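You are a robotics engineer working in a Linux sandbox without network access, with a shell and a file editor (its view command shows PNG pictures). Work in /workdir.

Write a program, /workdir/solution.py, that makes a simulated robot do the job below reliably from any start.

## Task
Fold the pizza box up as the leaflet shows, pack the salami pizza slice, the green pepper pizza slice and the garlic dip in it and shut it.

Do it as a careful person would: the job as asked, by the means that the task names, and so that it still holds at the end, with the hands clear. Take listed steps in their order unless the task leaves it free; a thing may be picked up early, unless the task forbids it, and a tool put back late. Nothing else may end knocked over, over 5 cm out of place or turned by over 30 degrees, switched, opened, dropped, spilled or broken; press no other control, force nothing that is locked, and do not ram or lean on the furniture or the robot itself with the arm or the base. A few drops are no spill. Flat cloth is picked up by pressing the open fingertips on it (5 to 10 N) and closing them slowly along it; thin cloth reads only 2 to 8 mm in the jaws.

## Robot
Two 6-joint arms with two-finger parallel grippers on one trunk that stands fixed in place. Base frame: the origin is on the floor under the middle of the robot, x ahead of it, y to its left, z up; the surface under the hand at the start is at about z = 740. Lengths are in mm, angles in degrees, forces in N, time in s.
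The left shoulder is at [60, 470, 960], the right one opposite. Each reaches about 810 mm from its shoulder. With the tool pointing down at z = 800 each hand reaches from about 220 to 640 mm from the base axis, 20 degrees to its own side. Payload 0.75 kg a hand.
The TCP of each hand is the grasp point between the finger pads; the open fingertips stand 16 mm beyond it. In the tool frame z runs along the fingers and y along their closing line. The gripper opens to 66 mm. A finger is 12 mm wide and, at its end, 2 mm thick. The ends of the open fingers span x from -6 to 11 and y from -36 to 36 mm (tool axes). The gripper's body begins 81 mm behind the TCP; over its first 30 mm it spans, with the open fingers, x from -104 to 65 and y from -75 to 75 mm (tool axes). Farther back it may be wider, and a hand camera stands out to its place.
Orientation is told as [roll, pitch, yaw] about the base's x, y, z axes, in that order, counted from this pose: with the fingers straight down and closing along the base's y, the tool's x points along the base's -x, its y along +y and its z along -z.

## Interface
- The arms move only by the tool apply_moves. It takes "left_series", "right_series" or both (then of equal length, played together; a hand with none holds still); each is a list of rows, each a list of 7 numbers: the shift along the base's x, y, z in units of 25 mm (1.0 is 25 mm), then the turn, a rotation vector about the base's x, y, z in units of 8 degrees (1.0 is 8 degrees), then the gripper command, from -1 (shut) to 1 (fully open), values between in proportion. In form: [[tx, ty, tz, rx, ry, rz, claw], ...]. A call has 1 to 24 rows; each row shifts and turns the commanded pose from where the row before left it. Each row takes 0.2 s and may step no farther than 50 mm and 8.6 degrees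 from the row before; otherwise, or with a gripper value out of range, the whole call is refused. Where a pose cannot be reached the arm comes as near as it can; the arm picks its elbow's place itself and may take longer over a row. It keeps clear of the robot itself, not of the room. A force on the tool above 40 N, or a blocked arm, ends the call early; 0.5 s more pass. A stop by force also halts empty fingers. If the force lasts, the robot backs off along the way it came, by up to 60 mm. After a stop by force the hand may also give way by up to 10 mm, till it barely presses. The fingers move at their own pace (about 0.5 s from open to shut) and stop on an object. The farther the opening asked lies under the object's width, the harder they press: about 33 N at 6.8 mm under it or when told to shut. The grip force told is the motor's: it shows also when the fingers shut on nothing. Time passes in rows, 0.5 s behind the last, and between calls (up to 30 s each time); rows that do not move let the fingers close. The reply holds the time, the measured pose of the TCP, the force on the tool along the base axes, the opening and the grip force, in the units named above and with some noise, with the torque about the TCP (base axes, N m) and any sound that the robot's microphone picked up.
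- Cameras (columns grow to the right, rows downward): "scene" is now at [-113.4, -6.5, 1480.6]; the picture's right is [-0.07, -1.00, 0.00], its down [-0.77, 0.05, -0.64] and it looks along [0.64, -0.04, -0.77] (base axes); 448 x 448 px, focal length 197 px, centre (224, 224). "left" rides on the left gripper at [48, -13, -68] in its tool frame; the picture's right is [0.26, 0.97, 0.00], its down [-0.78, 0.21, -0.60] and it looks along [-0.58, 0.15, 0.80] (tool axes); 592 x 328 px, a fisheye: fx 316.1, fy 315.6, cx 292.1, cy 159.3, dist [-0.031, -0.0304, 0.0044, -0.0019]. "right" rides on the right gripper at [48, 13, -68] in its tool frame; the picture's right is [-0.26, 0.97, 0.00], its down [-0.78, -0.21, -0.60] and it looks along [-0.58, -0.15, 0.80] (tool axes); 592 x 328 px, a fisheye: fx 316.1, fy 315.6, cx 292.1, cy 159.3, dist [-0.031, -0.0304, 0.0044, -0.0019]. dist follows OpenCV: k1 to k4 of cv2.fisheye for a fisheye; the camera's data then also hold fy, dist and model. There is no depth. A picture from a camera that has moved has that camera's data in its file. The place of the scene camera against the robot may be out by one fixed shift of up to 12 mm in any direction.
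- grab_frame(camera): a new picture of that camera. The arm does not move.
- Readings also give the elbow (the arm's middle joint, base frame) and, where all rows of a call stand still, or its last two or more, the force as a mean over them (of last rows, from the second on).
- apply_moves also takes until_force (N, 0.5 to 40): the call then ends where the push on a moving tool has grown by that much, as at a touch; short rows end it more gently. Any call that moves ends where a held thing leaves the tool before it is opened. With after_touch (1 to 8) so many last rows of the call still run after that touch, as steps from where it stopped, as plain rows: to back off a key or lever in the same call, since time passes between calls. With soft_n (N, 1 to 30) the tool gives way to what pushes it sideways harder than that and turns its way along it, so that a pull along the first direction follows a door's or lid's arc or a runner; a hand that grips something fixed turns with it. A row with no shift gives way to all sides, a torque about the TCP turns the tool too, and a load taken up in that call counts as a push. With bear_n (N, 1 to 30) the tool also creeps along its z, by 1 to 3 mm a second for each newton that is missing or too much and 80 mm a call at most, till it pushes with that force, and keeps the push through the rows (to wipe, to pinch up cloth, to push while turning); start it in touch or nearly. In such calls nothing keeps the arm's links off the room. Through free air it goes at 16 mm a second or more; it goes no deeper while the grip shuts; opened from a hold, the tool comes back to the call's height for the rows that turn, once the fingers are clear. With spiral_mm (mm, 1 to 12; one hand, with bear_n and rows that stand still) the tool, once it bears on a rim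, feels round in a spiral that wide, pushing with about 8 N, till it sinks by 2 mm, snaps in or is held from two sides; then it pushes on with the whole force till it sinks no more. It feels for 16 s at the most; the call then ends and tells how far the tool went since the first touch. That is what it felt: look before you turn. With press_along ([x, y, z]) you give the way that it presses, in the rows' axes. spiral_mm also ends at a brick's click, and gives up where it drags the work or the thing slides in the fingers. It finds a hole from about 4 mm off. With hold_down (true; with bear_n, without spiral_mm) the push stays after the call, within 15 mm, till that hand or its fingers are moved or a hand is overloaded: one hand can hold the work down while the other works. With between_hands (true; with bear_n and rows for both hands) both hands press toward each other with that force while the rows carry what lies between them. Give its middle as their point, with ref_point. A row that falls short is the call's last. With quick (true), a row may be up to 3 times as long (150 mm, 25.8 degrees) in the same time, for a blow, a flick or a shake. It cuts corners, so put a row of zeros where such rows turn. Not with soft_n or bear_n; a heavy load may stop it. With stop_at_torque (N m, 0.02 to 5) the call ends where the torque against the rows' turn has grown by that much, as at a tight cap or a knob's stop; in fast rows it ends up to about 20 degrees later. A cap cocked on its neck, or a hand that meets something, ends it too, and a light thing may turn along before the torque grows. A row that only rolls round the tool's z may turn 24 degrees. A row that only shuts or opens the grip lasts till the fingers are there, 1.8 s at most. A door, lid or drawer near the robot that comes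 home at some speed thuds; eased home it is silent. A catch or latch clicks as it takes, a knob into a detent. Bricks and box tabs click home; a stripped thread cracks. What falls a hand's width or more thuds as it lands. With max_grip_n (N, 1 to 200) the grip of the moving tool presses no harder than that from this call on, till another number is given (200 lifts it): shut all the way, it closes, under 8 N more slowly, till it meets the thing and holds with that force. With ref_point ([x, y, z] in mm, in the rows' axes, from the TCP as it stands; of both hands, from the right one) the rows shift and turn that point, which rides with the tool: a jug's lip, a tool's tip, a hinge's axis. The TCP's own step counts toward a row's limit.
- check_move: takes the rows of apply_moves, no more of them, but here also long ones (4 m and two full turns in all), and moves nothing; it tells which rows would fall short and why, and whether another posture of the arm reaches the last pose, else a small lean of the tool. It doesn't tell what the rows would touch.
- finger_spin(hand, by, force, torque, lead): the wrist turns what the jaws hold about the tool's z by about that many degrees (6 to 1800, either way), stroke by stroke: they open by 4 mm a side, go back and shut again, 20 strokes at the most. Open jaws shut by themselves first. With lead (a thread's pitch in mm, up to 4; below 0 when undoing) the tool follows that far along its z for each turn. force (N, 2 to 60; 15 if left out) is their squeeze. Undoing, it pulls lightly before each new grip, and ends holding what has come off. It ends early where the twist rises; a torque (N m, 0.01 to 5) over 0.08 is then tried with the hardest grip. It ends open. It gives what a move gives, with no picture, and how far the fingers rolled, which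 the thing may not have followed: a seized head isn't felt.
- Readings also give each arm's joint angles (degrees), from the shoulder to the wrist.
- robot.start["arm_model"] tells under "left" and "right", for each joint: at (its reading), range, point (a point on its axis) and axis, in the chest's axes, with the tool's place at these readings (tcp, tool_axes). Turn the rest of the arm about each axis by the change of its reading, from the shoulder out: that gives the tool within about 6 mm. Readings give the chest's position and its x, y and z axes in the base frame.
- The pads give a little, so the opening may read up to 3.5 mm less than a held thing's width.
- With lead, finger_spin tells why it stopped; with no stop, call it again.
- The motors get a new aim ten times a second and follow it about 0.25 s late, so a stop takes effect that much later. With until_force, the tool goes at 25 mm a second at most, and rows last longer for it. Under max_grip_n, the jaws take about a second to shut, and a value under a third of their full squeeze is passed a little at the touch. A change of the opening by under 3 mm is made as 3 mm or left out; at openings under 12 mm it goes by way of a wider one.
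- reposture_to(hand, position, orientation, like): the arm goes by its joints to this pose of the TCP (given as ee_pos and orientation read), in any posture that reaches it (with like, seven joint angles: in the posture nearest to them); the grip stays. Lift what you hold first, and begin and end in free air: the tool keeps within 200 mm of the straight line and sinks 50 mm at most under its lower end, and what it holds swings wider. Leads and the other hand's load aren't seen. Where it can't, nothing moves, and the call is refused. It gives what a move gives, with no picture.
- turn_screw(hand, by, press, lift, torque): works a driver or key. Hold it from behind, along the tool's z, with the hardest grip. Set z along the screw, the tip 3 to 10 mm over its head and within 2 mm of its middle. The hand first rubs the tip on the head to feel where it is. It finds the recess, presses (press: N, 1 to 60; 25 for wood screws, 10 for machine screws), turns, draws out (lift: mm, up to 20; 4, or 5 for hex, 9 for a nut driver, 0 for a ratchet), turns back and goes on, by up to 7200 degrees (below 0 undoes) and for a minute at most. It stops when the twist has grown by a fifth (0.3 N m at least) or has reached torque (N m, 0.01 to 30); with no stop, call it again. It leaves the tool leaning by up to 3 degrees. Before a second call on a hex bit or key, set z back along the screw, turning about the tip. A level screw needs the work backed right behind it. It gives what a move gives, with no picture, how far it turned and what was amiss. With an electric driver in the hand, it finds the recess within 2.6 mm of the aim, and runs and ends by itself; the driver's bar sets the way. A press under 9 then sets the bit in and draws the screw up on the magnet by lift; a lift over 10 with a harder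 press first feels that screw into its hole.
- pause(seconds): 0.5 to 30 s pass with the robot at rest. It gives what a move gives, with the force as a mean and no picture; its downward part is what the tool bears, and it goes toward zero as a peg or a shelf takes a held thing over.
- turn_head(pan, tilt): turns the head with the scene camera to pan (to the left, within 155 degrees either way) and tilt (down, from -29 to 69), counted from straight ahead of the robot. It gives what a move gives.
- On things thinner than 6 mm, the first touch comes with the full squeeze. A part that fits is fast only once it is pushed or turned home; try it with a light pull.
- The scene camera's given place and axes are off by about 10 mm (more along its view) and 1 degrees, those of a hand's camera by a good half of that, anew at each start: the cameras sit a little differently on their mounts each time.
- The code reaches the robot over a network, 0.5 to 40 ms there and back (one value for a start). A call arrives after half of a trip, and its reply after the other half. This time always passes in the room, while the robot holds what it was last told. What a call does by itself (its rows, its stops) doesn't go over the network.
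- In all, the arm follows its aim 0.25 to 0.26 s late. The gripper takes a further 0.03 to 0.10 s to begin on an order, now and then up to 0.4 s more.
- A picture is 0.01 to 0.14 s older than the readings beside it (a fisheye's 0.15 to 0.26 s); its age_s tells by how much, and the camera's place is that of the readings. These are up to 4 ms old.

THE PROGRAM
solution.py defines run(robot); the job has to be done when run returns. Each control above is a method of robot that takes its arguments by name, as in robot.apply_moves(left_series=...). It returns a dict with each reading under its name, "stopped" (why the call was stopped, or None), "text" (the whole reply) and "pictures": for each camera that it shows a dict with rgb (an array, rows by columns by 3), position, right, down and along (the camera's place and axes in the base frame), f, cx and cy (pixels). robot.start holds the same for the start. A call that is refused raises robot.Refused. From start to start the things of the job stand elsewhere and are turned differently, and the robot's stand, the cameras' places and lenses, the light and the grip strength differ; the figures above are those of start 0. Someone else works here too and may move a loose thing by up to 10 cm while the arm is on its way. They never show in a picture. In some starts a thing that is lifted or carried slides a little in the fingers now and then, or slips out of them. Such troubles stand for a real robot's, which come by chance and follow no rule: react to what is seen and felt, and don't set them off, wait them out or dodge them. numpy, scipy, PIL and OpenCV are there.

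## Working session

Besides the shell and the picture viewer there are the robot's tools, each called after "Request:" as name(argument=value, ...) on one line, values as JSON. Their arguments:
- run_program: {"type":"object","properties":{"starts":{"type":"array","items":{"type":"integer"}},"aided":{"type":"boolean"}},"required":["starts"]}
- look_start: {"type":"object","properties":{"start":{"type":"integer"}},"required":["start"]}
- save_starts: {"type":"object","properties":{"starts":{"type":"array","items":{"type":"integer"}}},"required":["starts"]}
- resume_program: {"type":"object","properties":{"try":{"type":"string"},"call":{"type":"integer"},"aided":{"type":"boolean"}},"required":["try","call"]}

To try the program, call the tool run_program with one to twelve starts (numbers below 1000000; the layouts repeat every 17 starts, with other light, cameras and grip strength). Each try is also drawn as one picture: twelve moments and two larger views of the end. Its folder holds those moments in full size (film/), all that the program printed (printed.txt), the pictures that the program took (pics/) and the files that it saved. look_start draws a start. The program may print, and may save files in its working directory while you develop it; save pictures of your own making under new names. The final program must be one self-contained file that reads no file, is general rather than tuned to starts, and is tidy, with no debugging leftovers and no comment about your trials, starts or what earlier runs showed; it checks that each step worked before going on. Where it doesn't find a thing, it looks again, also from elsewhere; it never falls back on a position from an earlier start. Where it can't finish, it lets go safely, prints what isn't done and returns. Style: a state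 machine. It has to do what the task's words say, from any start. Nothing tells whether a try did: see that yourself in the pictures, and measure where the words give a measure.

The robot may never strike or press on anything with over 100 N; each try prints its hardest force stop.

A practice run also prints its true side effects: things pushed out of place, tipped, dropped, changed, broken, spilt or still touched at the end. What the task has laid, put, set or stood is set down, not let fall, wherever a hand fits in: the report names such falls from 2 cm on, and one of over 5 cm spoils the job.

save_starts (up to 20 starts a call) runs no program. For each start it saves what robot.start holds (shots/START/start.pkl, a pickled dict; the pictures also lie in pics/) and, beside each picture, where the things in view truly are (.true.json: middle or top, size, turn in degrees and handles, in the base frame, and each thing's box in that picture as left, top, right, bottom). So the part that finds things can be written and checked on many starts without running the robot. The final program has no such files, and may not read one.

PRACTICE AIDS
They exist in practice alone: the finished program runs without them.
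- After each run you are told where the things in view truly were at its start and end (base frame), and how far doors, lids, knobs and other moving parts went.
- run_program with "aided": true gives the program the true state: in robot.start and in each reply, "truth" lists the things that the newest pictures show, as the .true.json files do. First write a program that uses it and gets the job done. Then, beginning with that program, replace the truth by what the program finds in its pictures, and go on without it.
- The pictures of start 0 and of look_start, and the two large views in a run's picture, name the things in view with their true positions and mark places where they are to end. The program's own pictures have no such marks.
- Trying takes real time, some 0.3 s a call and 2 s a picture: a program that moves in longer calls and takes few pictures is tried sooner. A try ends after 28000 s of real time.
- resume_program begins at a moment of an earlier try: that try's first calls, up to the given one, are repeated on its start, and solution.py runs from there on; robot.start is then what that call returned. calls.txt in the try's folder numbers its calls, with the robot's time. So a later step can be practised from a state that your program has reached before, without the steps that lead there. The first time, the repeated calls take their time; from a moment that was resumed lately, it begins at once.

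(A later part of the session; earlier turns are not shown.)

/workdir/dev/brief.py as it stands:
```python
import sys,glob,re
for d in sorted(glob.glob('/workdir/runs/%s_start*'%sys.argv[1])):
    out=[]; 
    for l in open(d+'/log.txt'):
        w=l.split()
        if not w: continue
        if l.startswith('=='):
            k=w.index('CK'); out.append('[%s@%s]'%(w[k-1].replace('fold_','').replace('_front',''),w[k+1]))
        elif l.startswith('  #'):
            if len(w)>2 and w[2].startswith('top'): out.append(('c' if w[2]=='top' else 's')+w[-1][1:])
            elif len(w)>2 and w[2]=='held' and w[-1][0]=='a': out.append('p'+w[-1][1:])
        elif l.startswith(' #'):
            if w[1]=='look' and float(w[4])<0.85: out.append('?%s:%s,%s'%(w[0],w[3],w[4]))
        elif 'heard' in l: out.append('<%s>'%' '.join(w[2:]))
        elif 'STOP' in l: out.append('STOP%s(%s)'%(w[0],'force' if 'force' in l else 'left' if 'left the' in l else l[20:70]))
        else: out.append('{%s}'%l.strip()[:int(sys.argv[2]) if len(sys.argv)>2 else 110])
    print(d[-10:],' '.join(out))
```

Request:
run_program(starts=[46,47,48,49,50,41,43,51,52,53,55,62], aided=true)

```text
start 46: the program ran to its end; ended at 1111 s after 636 calls; force stops 0; side effects: none; picture: runs/070_start46/film.png
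truly, at the start (base frame, mm): pizza box middle [306.0, -211.0, 741.0], turned -7.0 degrees; salami pizza slice middle [442.0, 291.0, 761.0], turned -90.0 degrees; pizza box inside top [306.0, -210.0, 743.0], turned -7.0 degrees; green pepper pizza slice middle [355.0, 289.0, 761.0], turned 90.0 degrees; garlic dip middle [260.0, 290.0, 764.0], turned -90.0 degrees; pizza box lid middle [333.0, 14.0, 741.0], turned to 0.0 degrees (shut 90.0, open 0.0); pizza box back wall middle [320.0, -96.0, 741.0], turned to -0.0 degrees (shut 90.0, open 0.0); pizza box right lid wing middle [434.0, 6.0, 741.0], turned to 0.0 degrees (shut 90.0, open 0.0); pizza box right back ear middle [430.0, -110.0, 741.0], turned to 0.0 degrees (shut 90.0, open 0.0); pizza box left lid wing middle [233.0, 30.0, 741.0], turned to 0.0 degrees (shut 90.0, open 0.0); pizza box left back ear middle [210.0, -83.0, 741.0], turned to 0.0 degrees (shut 90.0, open 0.0); pizza box lid flap middle [346.0, 120.0, 741.0], turned to 0.0 degrees (shut 90.0, open 0.0); pizza box right side middle [416.0, -225.0, 741.0], turned to 0.0 degrees (shut 90.0, open 0.0); pizza box left side middle [196.0, -198.0, 741.0], turned to 0.0 degrees (shut 90.0, open 0.0); pizza serving board middle [350.0, 290.0, 746.0], turned -90.0 degrees; pizza box front wall middle [292.0, -327.0, 741.0], turned to -0.0 degrees (shut 90.0, open 0.0)
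truly, at the end (base frame, mm): pizza box middle [393.0, 28.0, 741.0], turned 180.0 degrees; salami pizza slice middle [424.0, 38.0, 752.0], turned 89.0 degrees; pizza box inside top [393.0, 26.0, 743.0], turned 180.0 degrees; green pepper pizza slice middle [359.0, 30.0, 752.0], turned 92.0 degrees; garlic dip middle [392.0, -17.0, 755.0], turned -103.0 degrees; pizza serving board middle [350.0, 290.0, 746.0], turned -90.0 degrees
truly, parts that move: pizza box lid turns from 90 (shut) to 0 (open) degrees: 0 at the start, -1.6 to 94.7 on the way, 94.6 at the end; pizza box back wall turns from 90 (shut) to 0 (open) degrees: -0 at the start, -1.7 to 90.6 on the way, 87.6 at the end; pizza box right lid wing turns from 90 (shut) to 0 (open) degrees: 0 at the start, 0 to 152.9 on the way, 89.3 at the end; pizza box right back ear turns from 90 (shut) to 0 (open) degrees: 0 at the start, -24.8 to 156.6 on the way, 89.4 at the end; pizza box left lid wing turns from 90 (shut) to 0 (open) degrees: 0 at the start, 0 to 159.4 on the way, 93.8 at the end; pizza box left back ear turns from 90 (shut) to 0 (open) degrees: 0 at the start, -17.3 to 156 on the way, 89.4 at the end; pizza box lid flap turns from 90 (shut) to 0 (open) degrees: 0 at the start, 0 to 147.2 on the way, 85.1 at the end; pizza box right side turns from 90 (shut) to 0 (open) degrees: 0 at the start, 0 to 146.5 on the way, 89.8 at the end

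start 47: the program ran to its end; ended at 1143 s after 626 calls; force stops 0; side effects: none; picture: runs/070_start47/film.png
truly, at the start (base frame, mm): pizza box middle [309.0, -257.0, 741.0], turned -15.0 degrees; salami pizza slice middle [442.0, 240.0, 761.0], turned -90.0 degrees; pizza box inside top [309.0, -255.0, 743.0], turned -15.0 degrees; green pepper pizza slice middle [355.0, 239.0, 761.0], turned 90.0 degrees; garlic dip middle [260.0, 240.0, 764.0], turned -90.0 degrees; pizza serving board middle [350.0, 240.0, 746.0], turned -90.0 degrees; pizza box lid flap middle [396.0, 65.0, 741.0], turned to 0.0 degrees (shut 90.0, open 0.0); pizza box back wall middle [339.0, -145.0, 741.0], turned to -0.0 degrees (shut 90.0, open 0.0); pizza box right back ear middle [446.0, -174.0, 741.0], turned to 0.0 degrees (shut 90.0, open 0.0); pizza box right side middle [416.0, -286.0, 741.0], turned to 0.0 degrees (shut 90.0, open 0.0); pizza box left lid wing middle [271.0, -8.0, 741.0], turned to 0.0 degrees (shut 90.0, open 0.0); pizza box lid middle [368.0, -38.0, 741.0], turned to 0.0 degrees (shut 90.0, open 0.0); pizza box left back ear middle [232.0, -116.0, 741.0], turned to 0.0 degrees (shut 90.0, open 0.0); pizza box left side middle [201.0, -228.0, 741.0], turned to 0.0 degrees (shut 90.0, open 0.0); pizza box right lid wing middle [466.0, -61.0, 741.0], turned to 0.0 degrees (shut 90.0, open 0.0); pizza box front wall middle [278.0, -369.0, 741.0], turned to -0.0 degrees (shut 90.0, open 0.0)
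truly, at the end (base frame, mm): pizza box middle [395.0, -4.0, 741.0], turned 180.0 degrees; salami pizza slice middle [427.0, 9.0, 752.0], turned 89.0 degrees; pizza box inside top [395.0, -6.0, 743.0], turned 180.0 degrees; green pepper pizza slice middle [361.0, 0.0, 752.0], turned 92.0 degrees; garlic dip middle [395.0, -45.0, 755.0], turned -99.0 degrees; pizza serving board middle [350.0, 240.0, 746.0], turned -90.0 degrees
truly, parts that move: pizza box lid flap turns from 90 (shut) to 0 (open) degrees: 0 at the start, 0 to 143.2 on the way, 85.1 at the end; pizza box back wall turns from 90 (shut) to 0 (open) degrees: -0 at the start, -1 to 90.6 on the way, 87.6 at the end; pizza box right back ear turns from 90 (shut) to 0 (open) degrees: 0 at the start, -22.1 to 156.8 on the way, 89.4 at the end; pizza box right side turns from 90 (shut) to 0 (open) degrees: 0 at the start, 0 to 145.5 on the way, 89.6 at the end; pizza box left lid wing turns from 90 (shut) to 0 (open) degrees: 0 at the start, 0 to 160.9 on the way, 95.1 at the end; pizza box lid turns from 90 (shut) to 0 (open) degrees: 0 at the start, -1.4 to 94.7 on the way, 94.6 at the end; pizza box left back ear turns from 90 (shut) to 0 (open) degrees: 0 at the start, -14.9 to 155.2 on the way, 89.4 at the end; pizza box left side turns from 90 (shut) to 0 (open) degrees: 0 at the start, 0 to 143.1 on the way, 89.6 at the end

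start 48: the program ran to its end; ended at 1146 s after 637 calls; force stops 2, the hardest at 44 N; side effects: none; picture: runs/070_start48/film.png
truly, at the start (base frame, mm): pizza box middle [358.0, -113.0, 741.0], turned 6.0 degrees; salami pizza slice middle [492.0, 340.0, 761.0], turned -90.0 degrees; pizza box inside top [358.0, -111.0, 743.0], turned 6.0 degrees; green pepper pizza slice middle [405.0, 339.0, 761.0], turned 90.0 degrees; garlic dip middle [310.0, 340.0, 764.0], turned -90.0 degrees; pizza box back wall middle [345.0, 3.0, 741.0], turned to -0.0 degrees (shut 90.0, open 0.0); pizza box right back ear middle [456.0, 14.0, 741.0], turned to 0.0 degrees (shut 90.0, open 0.0); pizza serving board middle [400.0, 340.0, 746.0], turned -90.0 degrees; pizza box left back ear middle [235.0, -10.0, 741.0], turned to 0.0 degrees (shut 90.0, open 0.0); pizza box lid middle [333.0, 113.0, 741.0], turned to 0.0 degrees (shut 90.0, open 0.0); pizza box right side middle [469.0, -101.0, 741.0], turned to 0.0 degrees (shut 90.0, open 0.0); pizza box left side middle [248.0, -125.0, 741.0], turned to 0.0 degrees (shut 90.0, open 0.0); pizza box right lid wing middle [433.0, 127.0, 741.0], turned to 0.0 degrees (shut 90.0, open 0.0); pizza box left lid wing middle [232.0, 105.0, 741.0], turned to 0.0 degrees (shut 90.0, open 0.0); pizza box front wall middle [371.0, -229.0, 741.0], turned to -0.0 degrees (shut 90.0, open 0.0); pizza box lid flap middle [321.0, 219.0, 741.0], turned to 0.0 degrees (shut 90.0, open 0.0)
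truly, at the end (base frame, mm): pizza box middle [398.0, 21.0, 741.0], turned 179.0 degrees; salami pizza slice middle [430.0, 29.0, 752.0], turned 88.0 degrees; pizza box inside top [398.0, 19.0, 743.0], turned 179.0 degrees; green pepper pizza slice middle [364.0, 21.0, 752.0], turned 91.0 degrees; garlic dip middle [394.0, -25.0, 755.0], turned -116.0 degrees; pizza serving board middle [400.0, 340.0, 746.0], turned -90.0 degrees
truly, parts that move: pizza box back wall turns from 90 (shut) to 0 (open) degrees: -0 at the start, -0.7 to 90.6 on the way, 87.6 at the end; pizza box right back ear turns from 90 (shut) to 0 (open) degrees: 0 at the start, -15.9 to 154.8 on the way, 89.4 at the end; pizza box left back ear turns from 90 (shut) to 0 (open) degrees: 0 at the start, -10.9 to 157.2 on the way, 89.4 at the end; pizza box lid turns from 90 (shut) to 0 (open) degrees: 0 at the start, -1.9 to 94.7 on the way, 94.6 at the end; pizza box right side turns from 90 (shut) to 0 (open) degrees: 0 at the start, 0 to 143.2 on the way, 89.6 at the end; pizza box left side turns from 90 (shut) to 0 (open) degrees: 0 at the start, 0 to 141.2 on the way, 89.6 at the end; pizza box right lid wing turns from 90 (shut) to 0 (open) degrees: 0 at the start, 0 to 153.3 on the way, 89.2 at the end; pizza box left lid wing turns from 90 (shut) to 0 (open) degrees: 0 at the start, 0 to 157.5 on the way, 93 at the end

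start 49: the program ran to its end; ended at 1147 s after 639 calls; force stops 1, the hardest at 40 N; side effects: none; picture: runs/070_start49/film.png
truly, at the start (base frame, mm): pizza box middle [409.0, -217.0, 741.0], turned -8.0 degrees; salami pizza slice middle [542.0, 240.0, 761.0], turned -90.0 degrees; pizza box inside top [409.0, -216.0, 743.0], turned -8.0 degrees; green pepper pizza slice middle [455.0, 239.0, 761.0], turned 90.0 degrees; garlic dip middle [360.0, 240.0, 764.0], turned -90.0 degrees; pizza box left back ear middle [316.0, -86.0, 741.0], turned to 0.0 degrees (shut 90.0, open 0.0); pizza box back wall middle [426.0, -102.0, 741.0], turned to -0.0 degrees (shut 90.0, open 0.0); pizza serving board middle [450.0, 240.0, 746.0], turned -90.0 degrees; pizza box left side middle [299.0, -201.0, 741.0], turned to 0.0 degrees (shut 90.0, open 0.0); pizza box left lid wing middle [343.0, 26.0, 741.0], turned to 0.0 degrees (shut 90.0, open 0.0); pizza box lid middle [442.0, 7.0, 741.0], turned to 0.0 degrees (shut 90.0, open 0.0); pizza box lid flap middle [458.0, 113.0, 741.0], turned to 0.0 degrees (shut 90.0, open 0.0); pizza box right back ear middle [536.0, -119.0, 741.0], turned to 0.0 degrees (shut 90.0, open 0.0); pizza box left front ear middle [282.0, -317.0, 741.0], turned to -0.0 degrees (shut 90.0, open 0.0); pizza box right lid wing middle [543.0, -4.0, 741.0], turned to 0.0 degrees (shut 90.0, open 0.0); pizza box right side middle [519.0, -234.0, 741.0], turned to 0.0 degrees (shut 90.0, open 0.0)
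truly, at the end (base frame, mm): pizza box middle [396.0, 12.0, 741.0], turned -180.0 degrees; salami pizza slice middle [426.0, 23.0, 752.0], turned 89.0 degrees; pizza box inside top [396.0, 10.0, 743.0], turned -180.0 degrees; green pepper pizza slice middle [361.0, 14.0, 752.0], turned 93.0 degrees; garlic dip middle [394.0, -32.0, 755.0], turned -109.0 degrees; pizza serving board middle [450.0, 240.0, 746.0], turned -90.0 degrees
truly, parts that move: pizza box left back ear turns from 90 (shut) to 0 (open) degrees: 0 at the start, -14.1 to 157.5 on the way, 89.4 at the end; pizza box back wall turns from 90 (shut) to 0 (open) degrees: -0 at the start, -1.6 to 90.6 on the way, 87.6 at the end; pizza box left side turns from 90 (shut) to 0 (open) degrees: 0 at the start, 0 to 142.7 on the way, 89.6 at the end; pizza box left lid wing turns from 90 (shut) to 0 (open) degrees: 0 at the start, 0 to 156.5 on the way, 92.6 at the end; pizza box lid turns from 90 (shut) to 0 (open) degrees: 0 at the start, -2 to 94.7 on the way, 94.6 at the end; pizza box lid flap turns from 90 (shut) to 0 (open) degrees: 0 at the start, 0 to 145.6 on the way, 85.1 at the end; pizza box right back ear turns from 90 (shut) to 0 (open) degrees: 0 at the start, -17.1 to 155.2 on the way, 89.4 at the end; pizza box left front ear turns from 90 (shut) to 0 (open) degrees: -0 at the start, -13.8 to 156.6 on the way, 89.6 at the end

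start 50: the program ran to its end; ended at 1241 s after 709 calls; force stops 0; side effects: none; picture: runs/070_start50/film.png
truly, at the start (base frame, mm): pizza box middle [328.0, -195.0, 741.0], turned 6.0 degrees; salami pizza slice middle [492.0, 290.0, 761.0], turned -90.0 degrees; pizza box inside top [328.0, -193.0, 743.0], turned 6.0 degrees; green pepper pizza slice middle [405.0, 289.0, 761.0], turned 90.0 degrees; garlic dip middle [310.0, 290.0, 764.0], turned -90.0 degrees; pizza serving board middle [400.0, 290.0, 746.0], turned -90.0 degrees; pizza box lid flap middle [292.0, 137.0, 741.0], turned to 0.0 degrees (shut 90.0, open 0.0); pizza box back wall middle [316.0, -80.0, 741.0], turned to -0.0 degrees (shut 90.0, open 0.0); pizza box right back ear middle [426.0, -68.0, 741.0], turned to 0.0 degrees (shut 90.0, open 0.0); pizza box lid middle [304.0, 31.0, 741.0], turned to 0.0 degrees (shut 90.0, open 0.0); pizza box right lid wing middle [404.0, 45.0, 741.0], turned to 0.0 degrees (shut 90.0, open 0.0); pizza box left back ear middle [206.0, -92.0, 741.0], turned to 0.0 degrees (shut 90.0, open 0.0); pizza box left lid wing middle [203.0, 23.0, 741.0], turned to 0.0 degrees (shut 90.0, open 0.0); pizza box right side middle [439.0, -183.0, 741.0], turned to 0.0 degrees (shut 90.0, open 0.0); pizza box left side middle [218.0, -207.0, 741.0], turned to 0.0 degrees (shut 90.0, open 0.0); pizza box front wall middle [341.0, -311.0, 741.0], turned to -0.0 degrees (shut 90.0, open 0.0)
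truly, at the end (base frame, mm): pizza box middle [387.0, 16.0, 741.0], turned 179.0 degrees; salami pizza slice middle [419.0, 27.0, 752.0], turned 88.0 degrees; pizza box inside top [387.0, 14.0, 743.0], turned 179.0 degrees; green pepper pizza slice middle [352.0, 21.0, 752.0], turned 91.0 degrees; garlic dip middle [386.0, -29.0, 755.0], turned -112.0 degrees; pizza serving board middle [400.0, 290.0, 746.0], turned -90.0 degrees
truly, parts that move: pizza box lid flap turns from 90 (shut) to 0 (open) degrees: 0 at the start, 0 to 142.1 on the way, 85.1 at the end; pizza box back wall turns from 90 (shut) to 0 (open) degrees: -0 at the start, -2.1 to 90.5 on the way, 87.6 at the end; pizza box right back ear turns from 90 (shut) to 0 (open) degrees: 0 at the start, -20.4 to 154 on the way, 89.4 at the end; pizza box lid turns from 90 (shut) to 0 (open) degrees: 0 at the start, -1.5 to 94.7 on the way, 94.6 at the end; pizza box right lid wing turns from 90 (shut) to 0 (open) degrees: 0 at the start, -0.1 to 155.1 on the way, 89.1 at the end; pizza box left back ear turns from 90 (shut) to 0 (open) degrees: 0 at the start, -14.4 to 155.5 on the way, 89.4 at the end; pizza box left lid wing turns from 90 (shut) to 0 (open) degrees: 0 at the start, 0 to 160.6 on the way, 94.9 at the end; pizza box right side turns from 90 (shut) to 0 (open) degrees: 0 at the start, 0 to 144.8 on the way, 89.6 at the end

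start 41: the program ran to its end; ended at 1198 s after 687 calls; force stops 0; side effects: none; picture: runs/070_start41/film.png
truly, at the start (base frame, mm): pizza box middle [406.0, -88.0, 741.0], turned 3.0 degrees; salami pizza slice middle [542.0, 390.0, 761.0], turned -90.0 degrees; pizza box inside top [406.0, -86.0, 743.0], turned 3.0 degrees; green pepper pizza slice middle [455.0, 389.0, 761.0], turned 90.0 degrees; garlic dip middle [360.0, 390.0, 764.0], turned -90.0 degrees; pizza box left side middle [295.0, -95.0, 741.0], turned to 0.0 degrees (shut 90.0, open 0.0); pizza serving board middle [450.0, 390.0, 746.0], turned -90.0 degrees; pizza box left back ear middle [289.0, 21.0, 741.0], turned to 0.0 degrees (shut 90.0, open 0.0); pizza box back wall middle [399.0, 28.0, 741.0], turned to -0.0 degrees (shut 90.0, open 0.0); pizza box lid flap middle [387.0, 245.0, 741.0], turned to 0.0 degrees (shut 90.0, open 0.0); pizza box right side middle [517.0, -82.0, 741.0], turned to 0.0 degrees (shut 90.0, open 0.0); pizza box front wall middle [413.0, -204.0, 741.0], turned to -0.0 degrees (shut 90.0, open 0.0); pizza box right back ear middle [510.0, 34.0, 741.0], turned to 0.0 degrees (shut 90.0, open 0.0); pizza box left front ear middle [302.0, -212.0, 741.0], turned to -0.0 degrees (shut 90.0, open 0.0); pizza box lid middle [393.0, 139.0, 741.0], turned to 0.0 degrees (shut 90.0, open 0.0); pizza box left lid wing middle [292.0, 136.0, 741.0], turned to 0.0 degrees (shut 90.0, open 0.0)
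truly, at the end (base frame, mm): pizza box middle [391.0, 14.0, 741.0], turned -178.0 degrees; salami pizza slice middle [422.0, 23.0, 752.0], turned 91.0 degrees; pizza box inside top [391.0, 13.0, 743.0], turned -178.0 degrees; green pepper pizza slice middle [356.0, 16.0, 752.0], turned 94.0 degrees; garlic dip middle [388.0, -28.0, 755.0], turned -131.0 degrees; pizza serving board middle [450.0, 390.0, 746.0], turned -90.0 degrees
truly, parts that move: pizza box left side turns from 90 (shut) to 0 (open) degrees: 0 at the start, 0 to 140.7 on the way, 89.6 at the end; pizza box left back ear turns from 90 (shut) to 0 (open) degrees: 0 at the start, -10 to 154.2 on the way, 89.4 at the end; pizza box back wall turns from 90 (shut) to 0 (open) degrees: -0 at the start, -2.7 to 90.5 on the way, 87.6 at the end; pizza box lid flap turns from 90 (shut) to 0 (open) degrees: 0 at the start, 0 to 140.6 on the way, 85.1 at the end; pizza box right side turns from 90 (shut) to 0 (open) degrees: 0 at the start, 0 to 141.8 on the way, 89.8 at the end; pizza box front wall turns from 90 (shut) to 0 (open) degrees: -0 at the start, -0.4 to 90.5 on the way, 89.4 at the end; pizza box right back ear turns from 90 (shut) to 0 (open) degrees: 0 at the start, -12.2 to 158.3 on the way, 89.4 at the end; pizza box left front ear turns from 90 (shut) to 0 (open) degrees: -0 at the start, -9.7 to 158.7 on the way, 89.6 at the end

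start 43: the program ran to its end; ended at 1178 s after 649 calls; force stops 0; side effects: none; picture: runs/070_start43/film.png
truly, at the start (base frame, mm): pizza box middle [322.0, -167.0, 741.0], turned 12.0 degrees; salami pizza slice middle [489.0, 345.0, 761.0], turned -90.0 degrees; pizza box inside top [322.0, -166.0, 743.0], turned 12.0 degrees; green pepper pizza slice middle [402.0, 344.0, 761.0], turned 90.0 degrees; garlic dip middle [307.0, 345.0, 764.0], turned -90.0 degrees; pizza box right back ear middle [408.0, -32.0, 741.0], turned to 0.0 degrees (shut 90.0, open 0.0); pizza box back wall middle [299.0, -53.0, 741.0], turned to -0.0 degrees (shut 90.0, open 0.0); pizza box right lid wing middle [375.0, 79.0, 741.0], turned to 0.0 degrees (shut 90.0, open 0.0); pizza box lid middle [277.0, 55.0, 741.0], turned to -0.0 degrees (shut 90.0, open 0.0); pizza serving board middle [397.0, 344.0, 746.0], turned -90.0 degrees; pizza box right side middle [431.0, -145.0, 741.0], turned to 0.0 degrees (shut 90.0, open 0.0); pizza box left back ear middle [190.0, -76.0, 741.0], turned to 0.0 degrees (shut 90.0, open 0.0); pizza box left lid wing middle [177.0, 38.0, 741.0], turned to 0.0 degrees (shut 90.0, open 0.0); pizza box lid flap middle [255.0, 160.0, 741.0], turned to 0.0 degrees (shut 90.0, open 0.0); pizza box left side middle [213.0, -190.0, 741.0], turned to -0.0 degrees (shut 90.0, open 0.0); pizza box right front ear middle [455.0, -260.0, 741.0], turned to -0.0 degrees (shut 90.0, open 0.0)
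truly, at the end (base frame, mm): pizza box middle [393.0, 22.0, 741.0], turned 179.0 degrees; salami pizza slice middle [424.0, 32.0, 752.0], turned 89.0 degrees; pizza box inside top [393.0, 20.0, 743.0], turned 179.0 degrees; green pepper pizza slice middle [359.0, 23.0, 752.0], turned 93.0 degrees; garlic dip middle [392.0, -24.0, 755.0], turned -118.0 degrees; pizza serving board middle [397.0, 344.0, 746.0], turned -90.0 degrees
truly, parts that move: pizza box right back ear turns from 90 (shut) to 0 (open) degrees: 0 at the start, -13.8 to 158.4 on the way, 89.5 at the end; pizza box back wall turns from 90 (shut) to 0 (open) degrees: -0 at the start, -2.6 to 90.6 on the way, 87.6 at the end; pizza box right lid wing turns from 90 (shut) to 0 (open) degrees: 0 at the start, 0 to 153.2 on the way, 89.3 at the end; pizza box lid turns from 90 (shut) to 0 (open) degrees: -0 at the start, -1.6 to 94.7 on the way, 94.6 at the end; pizza box right side turns from 90 (shut) to 0 (open) degrees: 0 at the start, 0 to 142.6 on the way, 90.4 at the end; pizza box left back ear turns from 90 (shut) to 0 (open) degrees: 0 at the start, -11.4 to 155.9 on the way, 89.4 at the end; pizza box left lid wing turns from 90 (shut) to 0 (open) degrees: 0 at the start, 0 to 161.5 on the way, 95.5 at the end; pizza box lid flap turns from 90 (shut) to 0 (open) degrees: 0 at the start, 0 to 140.4 on the way, 85.1 at the end

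start 51: the program ran to its end; ended at 669 s after 343 calls; force stops 0; side effects: none; picture: runs/070_start51/film.png
truly, at the start (base frame, mm): pizza box middle [539.0, -265.0, 741.0], turned 5.0 degrees; salami pizza slice middle [636.0, 243.0, 761.0], turned -90.0 degrees; pizza box inside top [539.0, -264.0, 743.0], turned 5.0 degrees; green pepper pizza slice middle [549.0, 242.0, 761.0], turned 90.0 degrees; garlic dip middle [454.0, 243.0, 764.0], turned -90.0 degrees; pizza box left back ear middle [418.0, -160.0, 741.0], turned to 0.0 degrees (shut 90.0, open 0.0); pizza box left lid wing middle [417.0, -45.0, 741.0], turned to 0.0 degrees (shut 90.0, open 0.0); pizza box left side middle [428.0, -275.0, 741.0], turned to 0.0 degrees (shut 90.0, open 0.0); pizza box back wall middle [528.0, -149.0, 741.0], turned to -0.0 degrees (shut 90.0, open 0.0); pizza box lid middle [518.0, -39.0, 741.0], turned to 0.0 degrees (shut 90.0, open 0.0); pizza box lid flap middle [508.0, 67.0, 741.0], turned to 0.0 degrees (shut 90.0, open 0.0); pizza serving board middle [544.0, 243.0, 746.0], turned -90.0 degrees; pizza box left front ear middle [439.0, -392.0, 741.0], turned to -0.0 degrees (shut 90.0, open 0.0); pizza box right back ear middle [639.0, -140.0, 741.0], turned to 0.0 degrees (shut 90.0, open 0.0); pizza box right lid wing middle [618.0, -26.0, 741.0], turned to 0.0 degrees (shut 90.0, open 0.0); pizza box front wall middle [549.0, -381.0, 741.0], turned to -0.0 degrees (shut 90.0, open 0.0)
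truly, at the end (base frame, mm): pizza box middle [444.0, -119.0, 741.0], turned 164.0 degrees; salami pizza slice middle [636.0, 243.0, 761.0], turned -90.0 degrees; pizza box inside top [443.0, -121.0, 743.0], turned 164.0 degrees; green pepper pizza slice middle [549.0, 242.0, 761.0], turned 90.0 degrees; garlic dip middle [454.0, 243.0, 764.0], turned -90.0 degrees; pizza box lid flap middle [354.0, -440.0, 742.0], turned to 0.7 degrees (shut 90.0, open 0.0); pizza box lid middle [383.0, -338.0, 741.0], turned to 0.0 degrees (shut 90.0, open 0.0); pizza box right lid wing middle [284.0, -314.0, 742.0], turned to 0.1 degrees (shut 90.0, open 0.0); pizza box left lid wing middle [479.0, -368.0, 742.0], turned to 0.1 degrees (shut 90.0, open 0.0); pizza box back wall middle [412.0, -231.0, 741.0], turned to -0.0 degrees (shut 90.0, open 0.0); pizza box right back ear middle [363.0, -187.0, 767.0], turned to 91.9 degrees (shut 90.0, open 0.0); pizza box left back ear middle [479.0, -219.0, 768.0], turned to 92.1 degrees (shut 90.0, open 0.0); pizza serving board middle [544.0, 243.0, 746.0], turned -90.0 degrees
truly, parts that move: pizza box left back ear turns from 90 (shut) to 0 (open) degrees: 0 at the start, -14.9 to 155.6 on the way, 92.1 at the end; pizza box left lid wing turns from 90 (shut) to 0 (open) degrees: 0 at the start, 0 to 0.1 on the way, 0.1 at the end; pizza box left side turns from 90 (shut) to 0 (open) degrees: 0 at the start, 0 to 143.1 on the way, 85.8 at the end; pizza box back wall turns from 90 (shut) to 0 (open) degrees: -0 at the start, -1.9 to 0.8 on the way, -0 at the end; pizza box lid turns from 90 (shut) to 0 (open) degrees: 0 at the start, -0.4 to 1.6 on the way, 0 at the end; pizza box lid flap turns from 90 (shut) to 0 (open) degrees: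 0 at the start, 0 to 0.7 on the way, 0.7 at the end; pizza box left front ear turns from 90 (shut) to 0 (open) degrees: -0 at the start, -14.6 to 157.2 on the way, 92.1 at the end; pizza box right back ear turns from 90 (shut) to 0 (open) degrees: 0 at the start, -27.8 to 155.3 on the way, 91.9 at the end

start 52: the program ran to its end; ended at 1224 s after 696 calls; force stops 0; side effects: none; picture: runs/070_start52/film.png
truly, at the start (base frame, mm): pizza box middle [496.0, -273.0, 741.0], turned 10.0 degrees; salami pizza slice middle [642.0, 241.0, 761.0], turned -90.0 degrees; pizza box inside top [495.0, -272.0, 743.0], turned 10.0 degrees; green pepper pizza slice middle [555.0, 239.0, 761.0], turned 90.0 degrees; garlic dip middle [460.0, 240.0, 764.0], turned -90.0 degrees; pizza box lid flap middle [436.0, 55.0, 741.0], turned to 0.0 degrees (shut 90.0, open 0.0); pizza serving board middle [550.0, 240.0, 746.0], turned -90.0 degrees; pizza box left lid wing middle [355.0, -65.0, 741.0], turned to 0.0 degrees (shut 90.0, open 0.0); pizza box left back ear middle [366.0, -179.0, 741.0], turned to 0.0 degrees (shut 90.0, open 0.0); pizza box lid middle [455.0, -50.0, 741.0], turned to 0.0 degrees (shut 90.0, open 0.0); pizza box back wall middle [475.0, -159.0, 741.0], turned to -0.0 degrees (shut 90.0, open 0.0); pizza box right lid wing middle [554.0, -28.0, 741.0], turned to 0.0 degrees (shut 90.0, open 0.0); pizza box left side middle [386.0, -293.0, 741.0], turned to 0.0 degrees (shut 90.0, open 0.0)
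truly, at the end (base frame, mm): pizza box middle [405.0, -5.0, 741.0], turned 180.0 degrees; salami pizza slice middle [437.0, 4.0, 752.0], turned 88.0 degrees; pizza box inside top [405.0, -6.0, 743.0], turned 180.0 degrees; green pepper pizza slice middle [369.0, -3.0, 752.0], turned 92.0 degrees; garlic dip middle [405.0, -47.0, 755.0], turned -116.0 degrees; pizza serving board middle [550.0, 240.0, 746.0], turned -90.0 degrees
truly, parts that move: pizza box lid flap turns from 90 (shut) to 0 (open) degrees: 0 at the start, 0 to 142.6 on the way, 85.1 at the end; pizza box left lid wing turns from 90 (shut) to 0 (open) degrees: 0 at the start, 0 to 158.9 on the way, 93.6 at the end; pizza box left back ear turns from 90 (shut) to 0 (open) degrees: 0 at the start, -8.6 to 156.6 on the way, 89.4 at the end; pizza box lid turns from 90 (shut) to 0 (open) degrees: 0 at the start, -1.6 to 94.7 on the way, 94.6 at the end; pizza box back wall turns from 90 (shut) to 0 (open) degrees: -0 at the start, -1.6 to 90.5 on the way, 87.6 at the end; pizza box right lid wing turns from 90 (shut) to 0 (open) degrees: 0 at the start, 0 to 154.3 on the way, 89.2 at the end; pizza box left side turns from 90 (shut) to 0 (open) degrees: 0 at the start, 0 to 140.1 on the way, 89.8 at the end; pizza box left front ear turns from 90 (shut) to 0 (open) degrees: -0 at the start, -8.3 to 156.8 on the way, 89.6 at the end

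start 53: the program ran to its end; ended at 1052 s after 600 calls; force stops 0; side effects: none; picture: runs/070_start53/film.png
truly, at the start (base frame, mm): pizza box middle [264.0, -195.0, 741.0], turned -5.0 degrees; salami pizza slice middle [442.0, 291.0, 761.0], turned -90.0 degrees; pizza box inside top [264.0, -193.0, 743.0], turned -5.0 degrees; green pepper pizza slice middle [355.0, 289.0, 761.0], turned 90.0 degrees; garlic dip middle [260.0, 290.0, 764.0], turned -90.0 degrees; pizza serving board middle [350.0, 290.0, 746.0], turned -90.0 degrees; pizza box lid flap middle [295.0, 138.0, 741.0], turned to 0.0 degrees (shut 90.0, open 0.0); pizza box right back ear middle [385.0, -90.0, 741.0], turned to 0.0 degrees (shut 90.0, open 0.0); pizza box back wall middle [275.0, -79.0, 741.0], turned to -0.0 degrees (shut 90.0, open 0.0); pizza box right side middle [375.0, -205.0, 741.0], turned to 0.0 degrees (shut 90.0, open 0.0); pizza box right lid wing middle [386.0, 25.0, 741.0], turned to 0.0 degrees (shut 90.0, open 0.0); pizza box lid middle [285.0, 32.0, 741.0], turned to 0.0 degrees (shut 90.0, open 0.0); pizza box left back ear middle [164.0, -69.0, 741.0], turned to 0.0 degrees (shut 90.0, open 0.0); pizza box left side middle [153.0, -184.0, 741.0], turned to -0.0 degrees (shut 90.0, open 0.0); pizza box right front ear middle [363.0, -322.0, 741.0], turned to -0.0 degrees (shut 90.0, open 0.0); pizza box front wall middle [253.0, -310.0, 741.0], turned to -0.0 degrees (shut 90.0, open 0.0)
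truly, at the end (base frame, mm): pizza box middle [398.0, 17.0, 741.0], turned -180.0 degrees; salami pizza slice middle [430.0, 29.0, 752.0], turned 90.0 degrees; pizza box inside top [398.0, 15.0, 743.0], turned -180.0 degrees; green pepper pizza slice middle [364.0, 20.0, 752.0], turned 93.0 degrees; garlic dip middle [397.0, -27.0, 755.0], turned -104.0 degrees; pizza serving board middle [350.0, 290.0, 746.0], turned -90.0 degrees
truly, parts that move: pizza box lid flap turns from 90 (shut) to 0 (open) degrees: 0 at the start, 0 to 142.2 on the way, 85.1 at the end; pizza box right back ear turns from 90 (shut) to 0 (open) degrees: 0 at the start, -22.5 to 153.4 on the way, 89.5 at the end; pizza box back wall turns from 90 (shut) to 0 (open) degrees: -0 at the start, -2 to 90.6 on the way, 87.6 at the end; pizza box right side turns from 90 (shut) to 0 (open) degrees: 0 at the start, 0 to 145.6 on the way, 90.2 at the end; pizza box right lid wing turns from 90 (shut) to 0 (open) degrees: 0 at the start, 0 to 154.6 on the way, 89.9 at the end; pizza box lid turns from 90 (shut) to 0 (open) degrees: 0 at the start, -1.4 to 94.7 on the way, 94.6 at the end; pizza box left back ear turns from 90 (shut) to 0 (open) degrees: 0 at the start, -10.3 to 155.9 on the way, 89.4 at the end; pizza box left side turns from 90 (shut) to 0 (open) degrees: -0 at the start, -0 to 140.9 on the way, 90 at the end

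start 55: the program ran to its end; ended at 1195 s after 698 calls; force stops 0; side effects: none; picture: runs/070_start55/film.png
truly, at the start (base frame, mm): pizza box middle [352.0, -178.0, 741.0], turned -9.0 degrees; salami pizza slice middle [492.0, 291.0, 761.0], turned -90.0 degrees; pizza box inside top [352.0, -177.0, 743.0], turned -9.0 degrees; green pepper pizza slice middle [405.0, 289.0, 761.0], turned 90.0 degrees; garlic dip middle [310.0, 290.0, 764.0], turned -90.0 degrees; pizza box back wall middle [370.0, -63.0, 741.0], turned to -0.0 degrees (shut 90.0, open 0.0); pizza box lid middle [387.0, 46.0, 741.0], turned to 0.0 degrees (shut 90.0, open 0.0); pizza box left back ear middle [260.0, -47.0, 741.0], turned to 0.0 degrees (shut 90.0, open 0.0); pizza serving board middle [400.0, 290.0, 746.0], turned -90.0 degrees; pizza box left lid wing middle [288.0, 65.0, 741.0], turned to 0.0 degrees (shut 90.0, open 0.0); pizza box right back ear middle [480.0, -81.0, 741.0], turned to 0.0 degrees (shut 90.0, open 0.0); pizza box right lid wing middle [488.0, 34.0, 741.0], turned to 0.0 degrees (shut 90.0, open 0.0); pizza box left side middle [242.0, -161.0, 741.0], turned to 0.0 degrees (shut 90.0, open 0.0); pizza box lid flap middle [404.0, 151.0, 741.0], turned to 0.0 degrees (shut 90.0, open 0.0); pizza box right side middle [462.0, -196.0, 741.0], turned to 0.0 degrees (shut 90.0, open 0.0); pizza box front wall middle [334.0, -293.0, 741.0], turned to -0.0 degrees (shut 90.0, open 0.0)
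truly, at the end (base frame, mm): pizza box middle [384.0, 18.0, 741.0], turned -180.0 degrees; salami pizza slice middle [412.0, 28.0, 752.0], turned 90.0 degrees; pizza box inside top [384.0, 16.0, 743.0], turned -180.0 degrees; green pepper pizza slice middle [347.0, 23.0, 752.0], turned 93.0 degrees; garlic dip middle [379.0, -22.0, 755.0], turned -112.0 degrees; pizza serving board middle [400.0, 290.0, 746.0], turned -90.0 degrees
truly, parts that move: pizza box back wall turns from 90 (shut) to 0 (open) degrees: -0 at the start, -0.6 to 90.6 on the way, 87.6 at the end; pizza box lid turns from 90 (shut) to 0 (open) degrees: 0 at the start, -1.9 to 94.7 on the way, 94.6 at the end; pizza box left back ear turns from 90 (shut) to 0 (open) degrees: 0 at the start, -11.3 to 159 on the way, 89.4 at the end; pizza box left lid wing turns from 90 (shut) to 0 (open) degrees: 0 at the start, 0 to 157.4 on the way, 93 at the end; pizza box right back ear turns from 90 (shut) to 0 (open) degrees: 0 at the start, -11.7 to 158.3 on the way, 89.4 at the end; pizza box right lid wing turns from 90 (shut) to 0 (open) degrees: 0 at the start, 0 to 152.3 on the way, 89.3 at the end; pizza box left side turns from 90 (shut) to 0 (open) degrees: 0 at the start, 0 to 141.4 on the way, 89.6 at the end; pizza box lid flap turns from 90 (shut) to 0 (open) degrees: 0 at the start, 0 to 142.6 on the way, 85.1 at the end

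start 62: the program ran to its end; ended at 1003 s after 649 calls; force stops 1, the hardest at 40 N; side effects: none; picture: runs/070_start62/film.png
truly, at the start (base frame, mm): pizza box middle [485.0, -262.0, 741.0], turned 7.0 degrees; salami pizza slice middle [634.0, 302.0, 761.0], turned -91.0 degrees; pizza box inside top [485.0, -260.0, 743.0], turned 7.0 degrees; green pepper pizza slice middle [547.0, 302.0, 761.0], turned 89.0 degrees; garlic dip middle [452.0, 304.0, 764.0], turned -91.0 degrees; pizza box left back ear middle [362.0, -160.0, 741.0], turned to 0.0 degrees (shut 90.0, open 0.0); pizza box left side middle [375.0, -275.0, 741.0], turned to 0.0 degrees (shut 90.0, open 0.0); pizza box back wall middle [472.0, -146.0, 741.0], turned to -0.0 degrees (shut 90.0, open 0.0); pizza box left lid wing middle [358.0, -44.0, 741.0], turned to 0.0 degrees (shut 90.0, open 0.0); pizza box lid flap middle [447.0, 70.0, 741.0], turned to 0.0 degrees (shut 90.0, open 0.0); pizza box lid middle [459.0, -36.0, 741.0], turned to 0.0 degrees (shut 90.0, open 0.0); pizza box right back ear middle [582.0, -134.0, 741.0], turned to 0.0 degrees (shut 90.0, open 0.0); pizza box left front ear middle [388.0, -391.0, 741.0], turned to -0.0 degrees (shut 90.0, open 0.0); pizza box right side middle [596.0, -249.0, 741.0], turned to 0.0 degrees (shut 90.0, open 0.0); pizza box front wall middle [499.0, -377.0, 741.0], turned to -0.0 degrees (shut 90.0, open 0.0); pizza box right lid wing middle [559.0, -21.0, 741.0], turned to 0.0 degrees (shut 90.0, open 0.0)
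truly, at the end (base frame, mm): pizza box middle [423.0, -73.0, 742.0], turned -163.0 degrees; salami pizza slice middle [634.0, 302.0, 761.0], turned -91.0 degrees; pizza box inside top [424.0, -75.0, 743.0], turned -163.0 degrees; green pepper pizza slice middle [547.0, 302.0, 761.0], turned 89.0 degrees; garlic dip middle [452.0, 304.0, 764.0], turned -91.0 degrees; pizza box right lid wing middle [394.0, -322.0, 750.0], turned to 25.7 degrees (shut 90.0, open 0.0); pizza box lid flap middle [518.0, -393.0, 742.0], turned to 0.5 degrees (shut 90.0, open 0.0); pizza box lid middle [488.0, -291.0, 741.0], turned to 0.0 degrees (shut 90.0, open 0.0); pizza serving board middle [542.0, 303.0, 746.0], turned -91.0 degrees; pizza box right back ear middle [391.0, -173.0, 766.0], turned to 93.3 degrees (shut 90.0, open 0.0)
truly, parts that move: pizza box left back ear turns from 90 (shut) to 0 (open) degrees: 0 at the start, -14.5 to 157 on the way, 92.9 at the end; pizza box left side turns from 90 (shut) to 0 (open) degrees: 0 at the start, 0 to 142.8 on the way, 88.8 at the end; pizza box back wall turns from 90 (shut) to 0 (open) degrees: -0 at the start, -1.5 to 0.9 on the way, 0 at the end; pizza box left lid wing turns from 90 (shut) to 0 (open) degrees: 0 at the start, 0 to 0.3 on the way, 0.3 at the end; pizza box lid flap turns from 90 (shut) to 0 (open) degrees: 0 at the start, 0 to 0.5 on the way, 0.5 at the end; pizza box lid turns from 90 (shut) to 0 (open) degrees: 0 at the start, -0.3 to 1.6 on the way, 0 at the end; pizza box right back ear turns from 90 (shut) to 0 (open) degrees: 0 at the start, -23.5 to 157.5 on the way, 93.3 at the end; pizza box left front ear turns from 90 (shut) to 0 (open) degrees: -0 at the start, -14.2 to 157 on the way, 89.6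 at the end
```

```bash
cd /workdir; python3 dev/brief.py 070 90 | sed -E 's/\{END[^}]*\}//' | cut -c1-1500
```

```text
70_start41 [survey@0] [sides@13] [side-@13] c52 s136 p141 [side+@67] c14 c72 s77 s137 p142 [ears@123] [raise@185] [roll@236] [lock@255] [roll@273] [lock@273] [roll@289] [lock@289] [roll@307] [lock@307] [roll@322] STOP#326(left) STOP#328(left) STOP#330(left) <click, click> [lock@339] [crease_lid@345] [wing+@345] c56 s134 p153 [wing-@401] c17 ?#434:n49,0.83 c90 s150 p161 [flap@468] c66 s138 p141 [raise_lid@499] [raise_lid@535] [pack@554] [pack@586] [pack@619] [pack@647] [shut@650] 
70_start43 [survey@0] [sides@13] [side-@13] c53 STOP#46(left) STOP#47(left) s102 s135 p141 [side+@81] c10 STOP#119(left) STOP#120(left) c27 s132 p143 [ears@154] [raise@217] [roll@264] <click, click> ?#277:n109,0.81 [lock@277] [crease_lid@282] [wing+@282] c0 c55 c95 s139 p153 [wing-@352] c13 STOP#393(left) STOP#394(left) c78 s146 p162 [flap@426] c65 s133 p140 [raise_lid@458] [raise_lid@495] [pack@513] [pack@546] [pack@573] [pack@612] [shut@615] 
70_start46 [survey@0] [sides@13] [side-@13] c19 s70 s136 p144 [side+@70] c0 c4 c15 s60 s136 p146 [ears@140] [raise@211] [roll@263] STOP#267(left) <click, click> [lock@284] [crease_lid@289] [wing+@289] c22 s133 p153 [wing-@343] c10 c69 s145 p159 [flap@414] c59 s143 p141 p147 [raise_lid@457] [raise_lid@493] [pack@511] [pack@541] [pack@567] [pack@598] [shut@601] 
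70_start47 [survey@0] [sides@13] [side+@13] c3 c52 s69 s137 p146 [side-@93] c23 s79 s136 p143 [ears@161] [raise@218] [roll@263] [roll@282] <click, click> [lock@295] [crease_lid@300] [wing+@300] c61 s144 p154 [wing-@348] c18 s74 s150 p161 [flap@416] c62 s143 p142 [raise_lid@445] [raise_lid@485] [pack@503] [pack@530] [pack@561] [pack@589] [shut@592] 
70_start48 [survey@0] [sides@13] [side-@13] c49 STOP#51(force) s62 s133 p141 [side+@98] c11 STOP#117(left) STOP#118(left) c27 s135 p143 [ears@152] [raise@210] [roll@258] STOP#261(left) <click, click> [lock@278] [crease_lid@283] [wing+@283] c18 s125 p153 [wing-@334] c7 c60 s121 s149 p158 [flap@411] STOP#416(force) {crease_lid: stopped in row 5 (left hand): the force on the tool passed its limit at 40 N (} [crease_lid@427] [flap@427] c58 s139 p143 [raise_lid@468] [raise_lid@502] [pack@520] [pack@547] [pack@571] [pack@600] [shut@603] 
70_start49 [survey@0] [sides@13] [side-@13] STOP#36(left) STOP#37(left) c22 STOP#52(force) s36 s137 p143 [side+@80] c1 c18 s67 s137 p144 [ears@141] [raise@203] [roll@253] <click, click> [lock@272] [crease_lid@277] [wing+@277] STOP#303(left) c24 s132 p153 [wing-@331] c8 c62 s148 p156 [flap@392] c58 s136 p141 p146 [raise_lid@434] [raise_lid@470] [pack@488] [pack@521] [pack@571] [pack@601] [shut@604] 
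70_start50 [survey@0] [sides@13] [side-@13] c50 s76 s136 p143 [side+@70] c12 c66 s137 p145 [ears@136] [raise@197] [roll@245] [lock@258] [roll@274] [lock@274] [roll@289] [lock@289] [roll@308] [lock@308] [roll@326] STOP#333(left) <click, click> [lock@342] [crease_lid@348] [wing+@348] c18 c88 s146 p155 [wing-@405] c18 s28 s128 s149 p161 [flap@492] c64 s142 p142 [raise_lid@523] [raise_lid@558] [pack@576] [pack@607] [pack@640] [pack@671] [shut@674] 
70_start51 [survey@0] [sides@13] [side+@13] c16 c74 STOP#62(left) s134 p148 [side-@79] c54 s136 p143 [ears@171] [raise@249] [roll@299] {roll_front: the left hand cannot reach [468. -33. 781.]} ?#314:n39,0.49 {roll_front: the box does not look as it should} ?#322:n34,0.48 {roll_front: the box does not look as it should} ?#330:n34,0.47 {roll_front: the box does not look as it should} ?#338:n33,0.43 {roll_front: the box does not look as it should} {Not done: the step "roll_front" did not work, and what follows it is left.} 
70_start52 [survey@0] [sides@13] [side-@13] c22 s136 p140 [side+@67] c0 c2 c49 s69 s140 p147 [ears@204] [raise@267] [roll@315] <click, click> [lock@330] [crease_lid@336] [wing+@336] c62 s140 p154 [wing-@391] c14 s136 p159 [flap@452] c63 s134 p143 [raise_lid@482] [raise_lid@521] [pack@539] [pack@579] [pack@623] [pack@659] [shut@662] 
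70_start53 [survey@0] [sides@13] [side-@13] c51 s135 p141 [side+@64] c13 STOP#83(left) c31 s138 p146 [ears@112] [raise@173] [roll@221] <click, click> ?#234:n101,0.78 [lock@234] [crease_lid@240] [wing+@240] c56 s139 p155 [wing-@298] c12 STOP#340(left) c36 s139 p158 [flap@369] c65 s138 p142 [raise_lid@403] [raise_lid@441] [pack@460] [pack@493] [pack@528] [pack@562] [shut@565] 
70_start55 [survey@0] [sides@13] [side-@13] c52 s69 s137 p141 [side+@76] c0 c5 c55 s76 s137 p142 [ears@145] [raise@226] [roll@274] [lock@293] [roll@307] <click, click> [lock@320] [crease_lid@326] [wing+@326] c59 s125 p152 [wing-@380] c13 s57 s123 s147 p157 [flap@469] c61 s143 p140 [raise_lid@508] [raise_lid@546] [pack@564] [pack@597] [pack@630] [pack@661] [shut@664] 
70_start62 [survey@0] [sides@13] [side+@13] c11 c64 s73 s139 p146 [side-@90] c52 s136 p143 [ears@156] [raise@228] STOP#263(force) {raise_front: stopped in row 4 (left hand): the force on the tool passed its limit at 40 N } [raise@272] [roll@312] <click, click> [lock@325] [crease_lid@331] [wing+@331] c57 {crease_lid: the wing+ does not stay up} [crease_lid@415] [wing+@415] {crease_lid: the wing+ does not stay up} [crease_lid@474] [wing+@474] {crease_lid: the wing+ does not stay up} [crease_lid@532] [wing+@532] {crease_lid: the wing+ does not stay up} [crease_lid@593] [wing+@593] {crease_lid: the wing+ does not stay up} {Not done: the step "crease_lid" did not work, and what follows it is left.} 
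```

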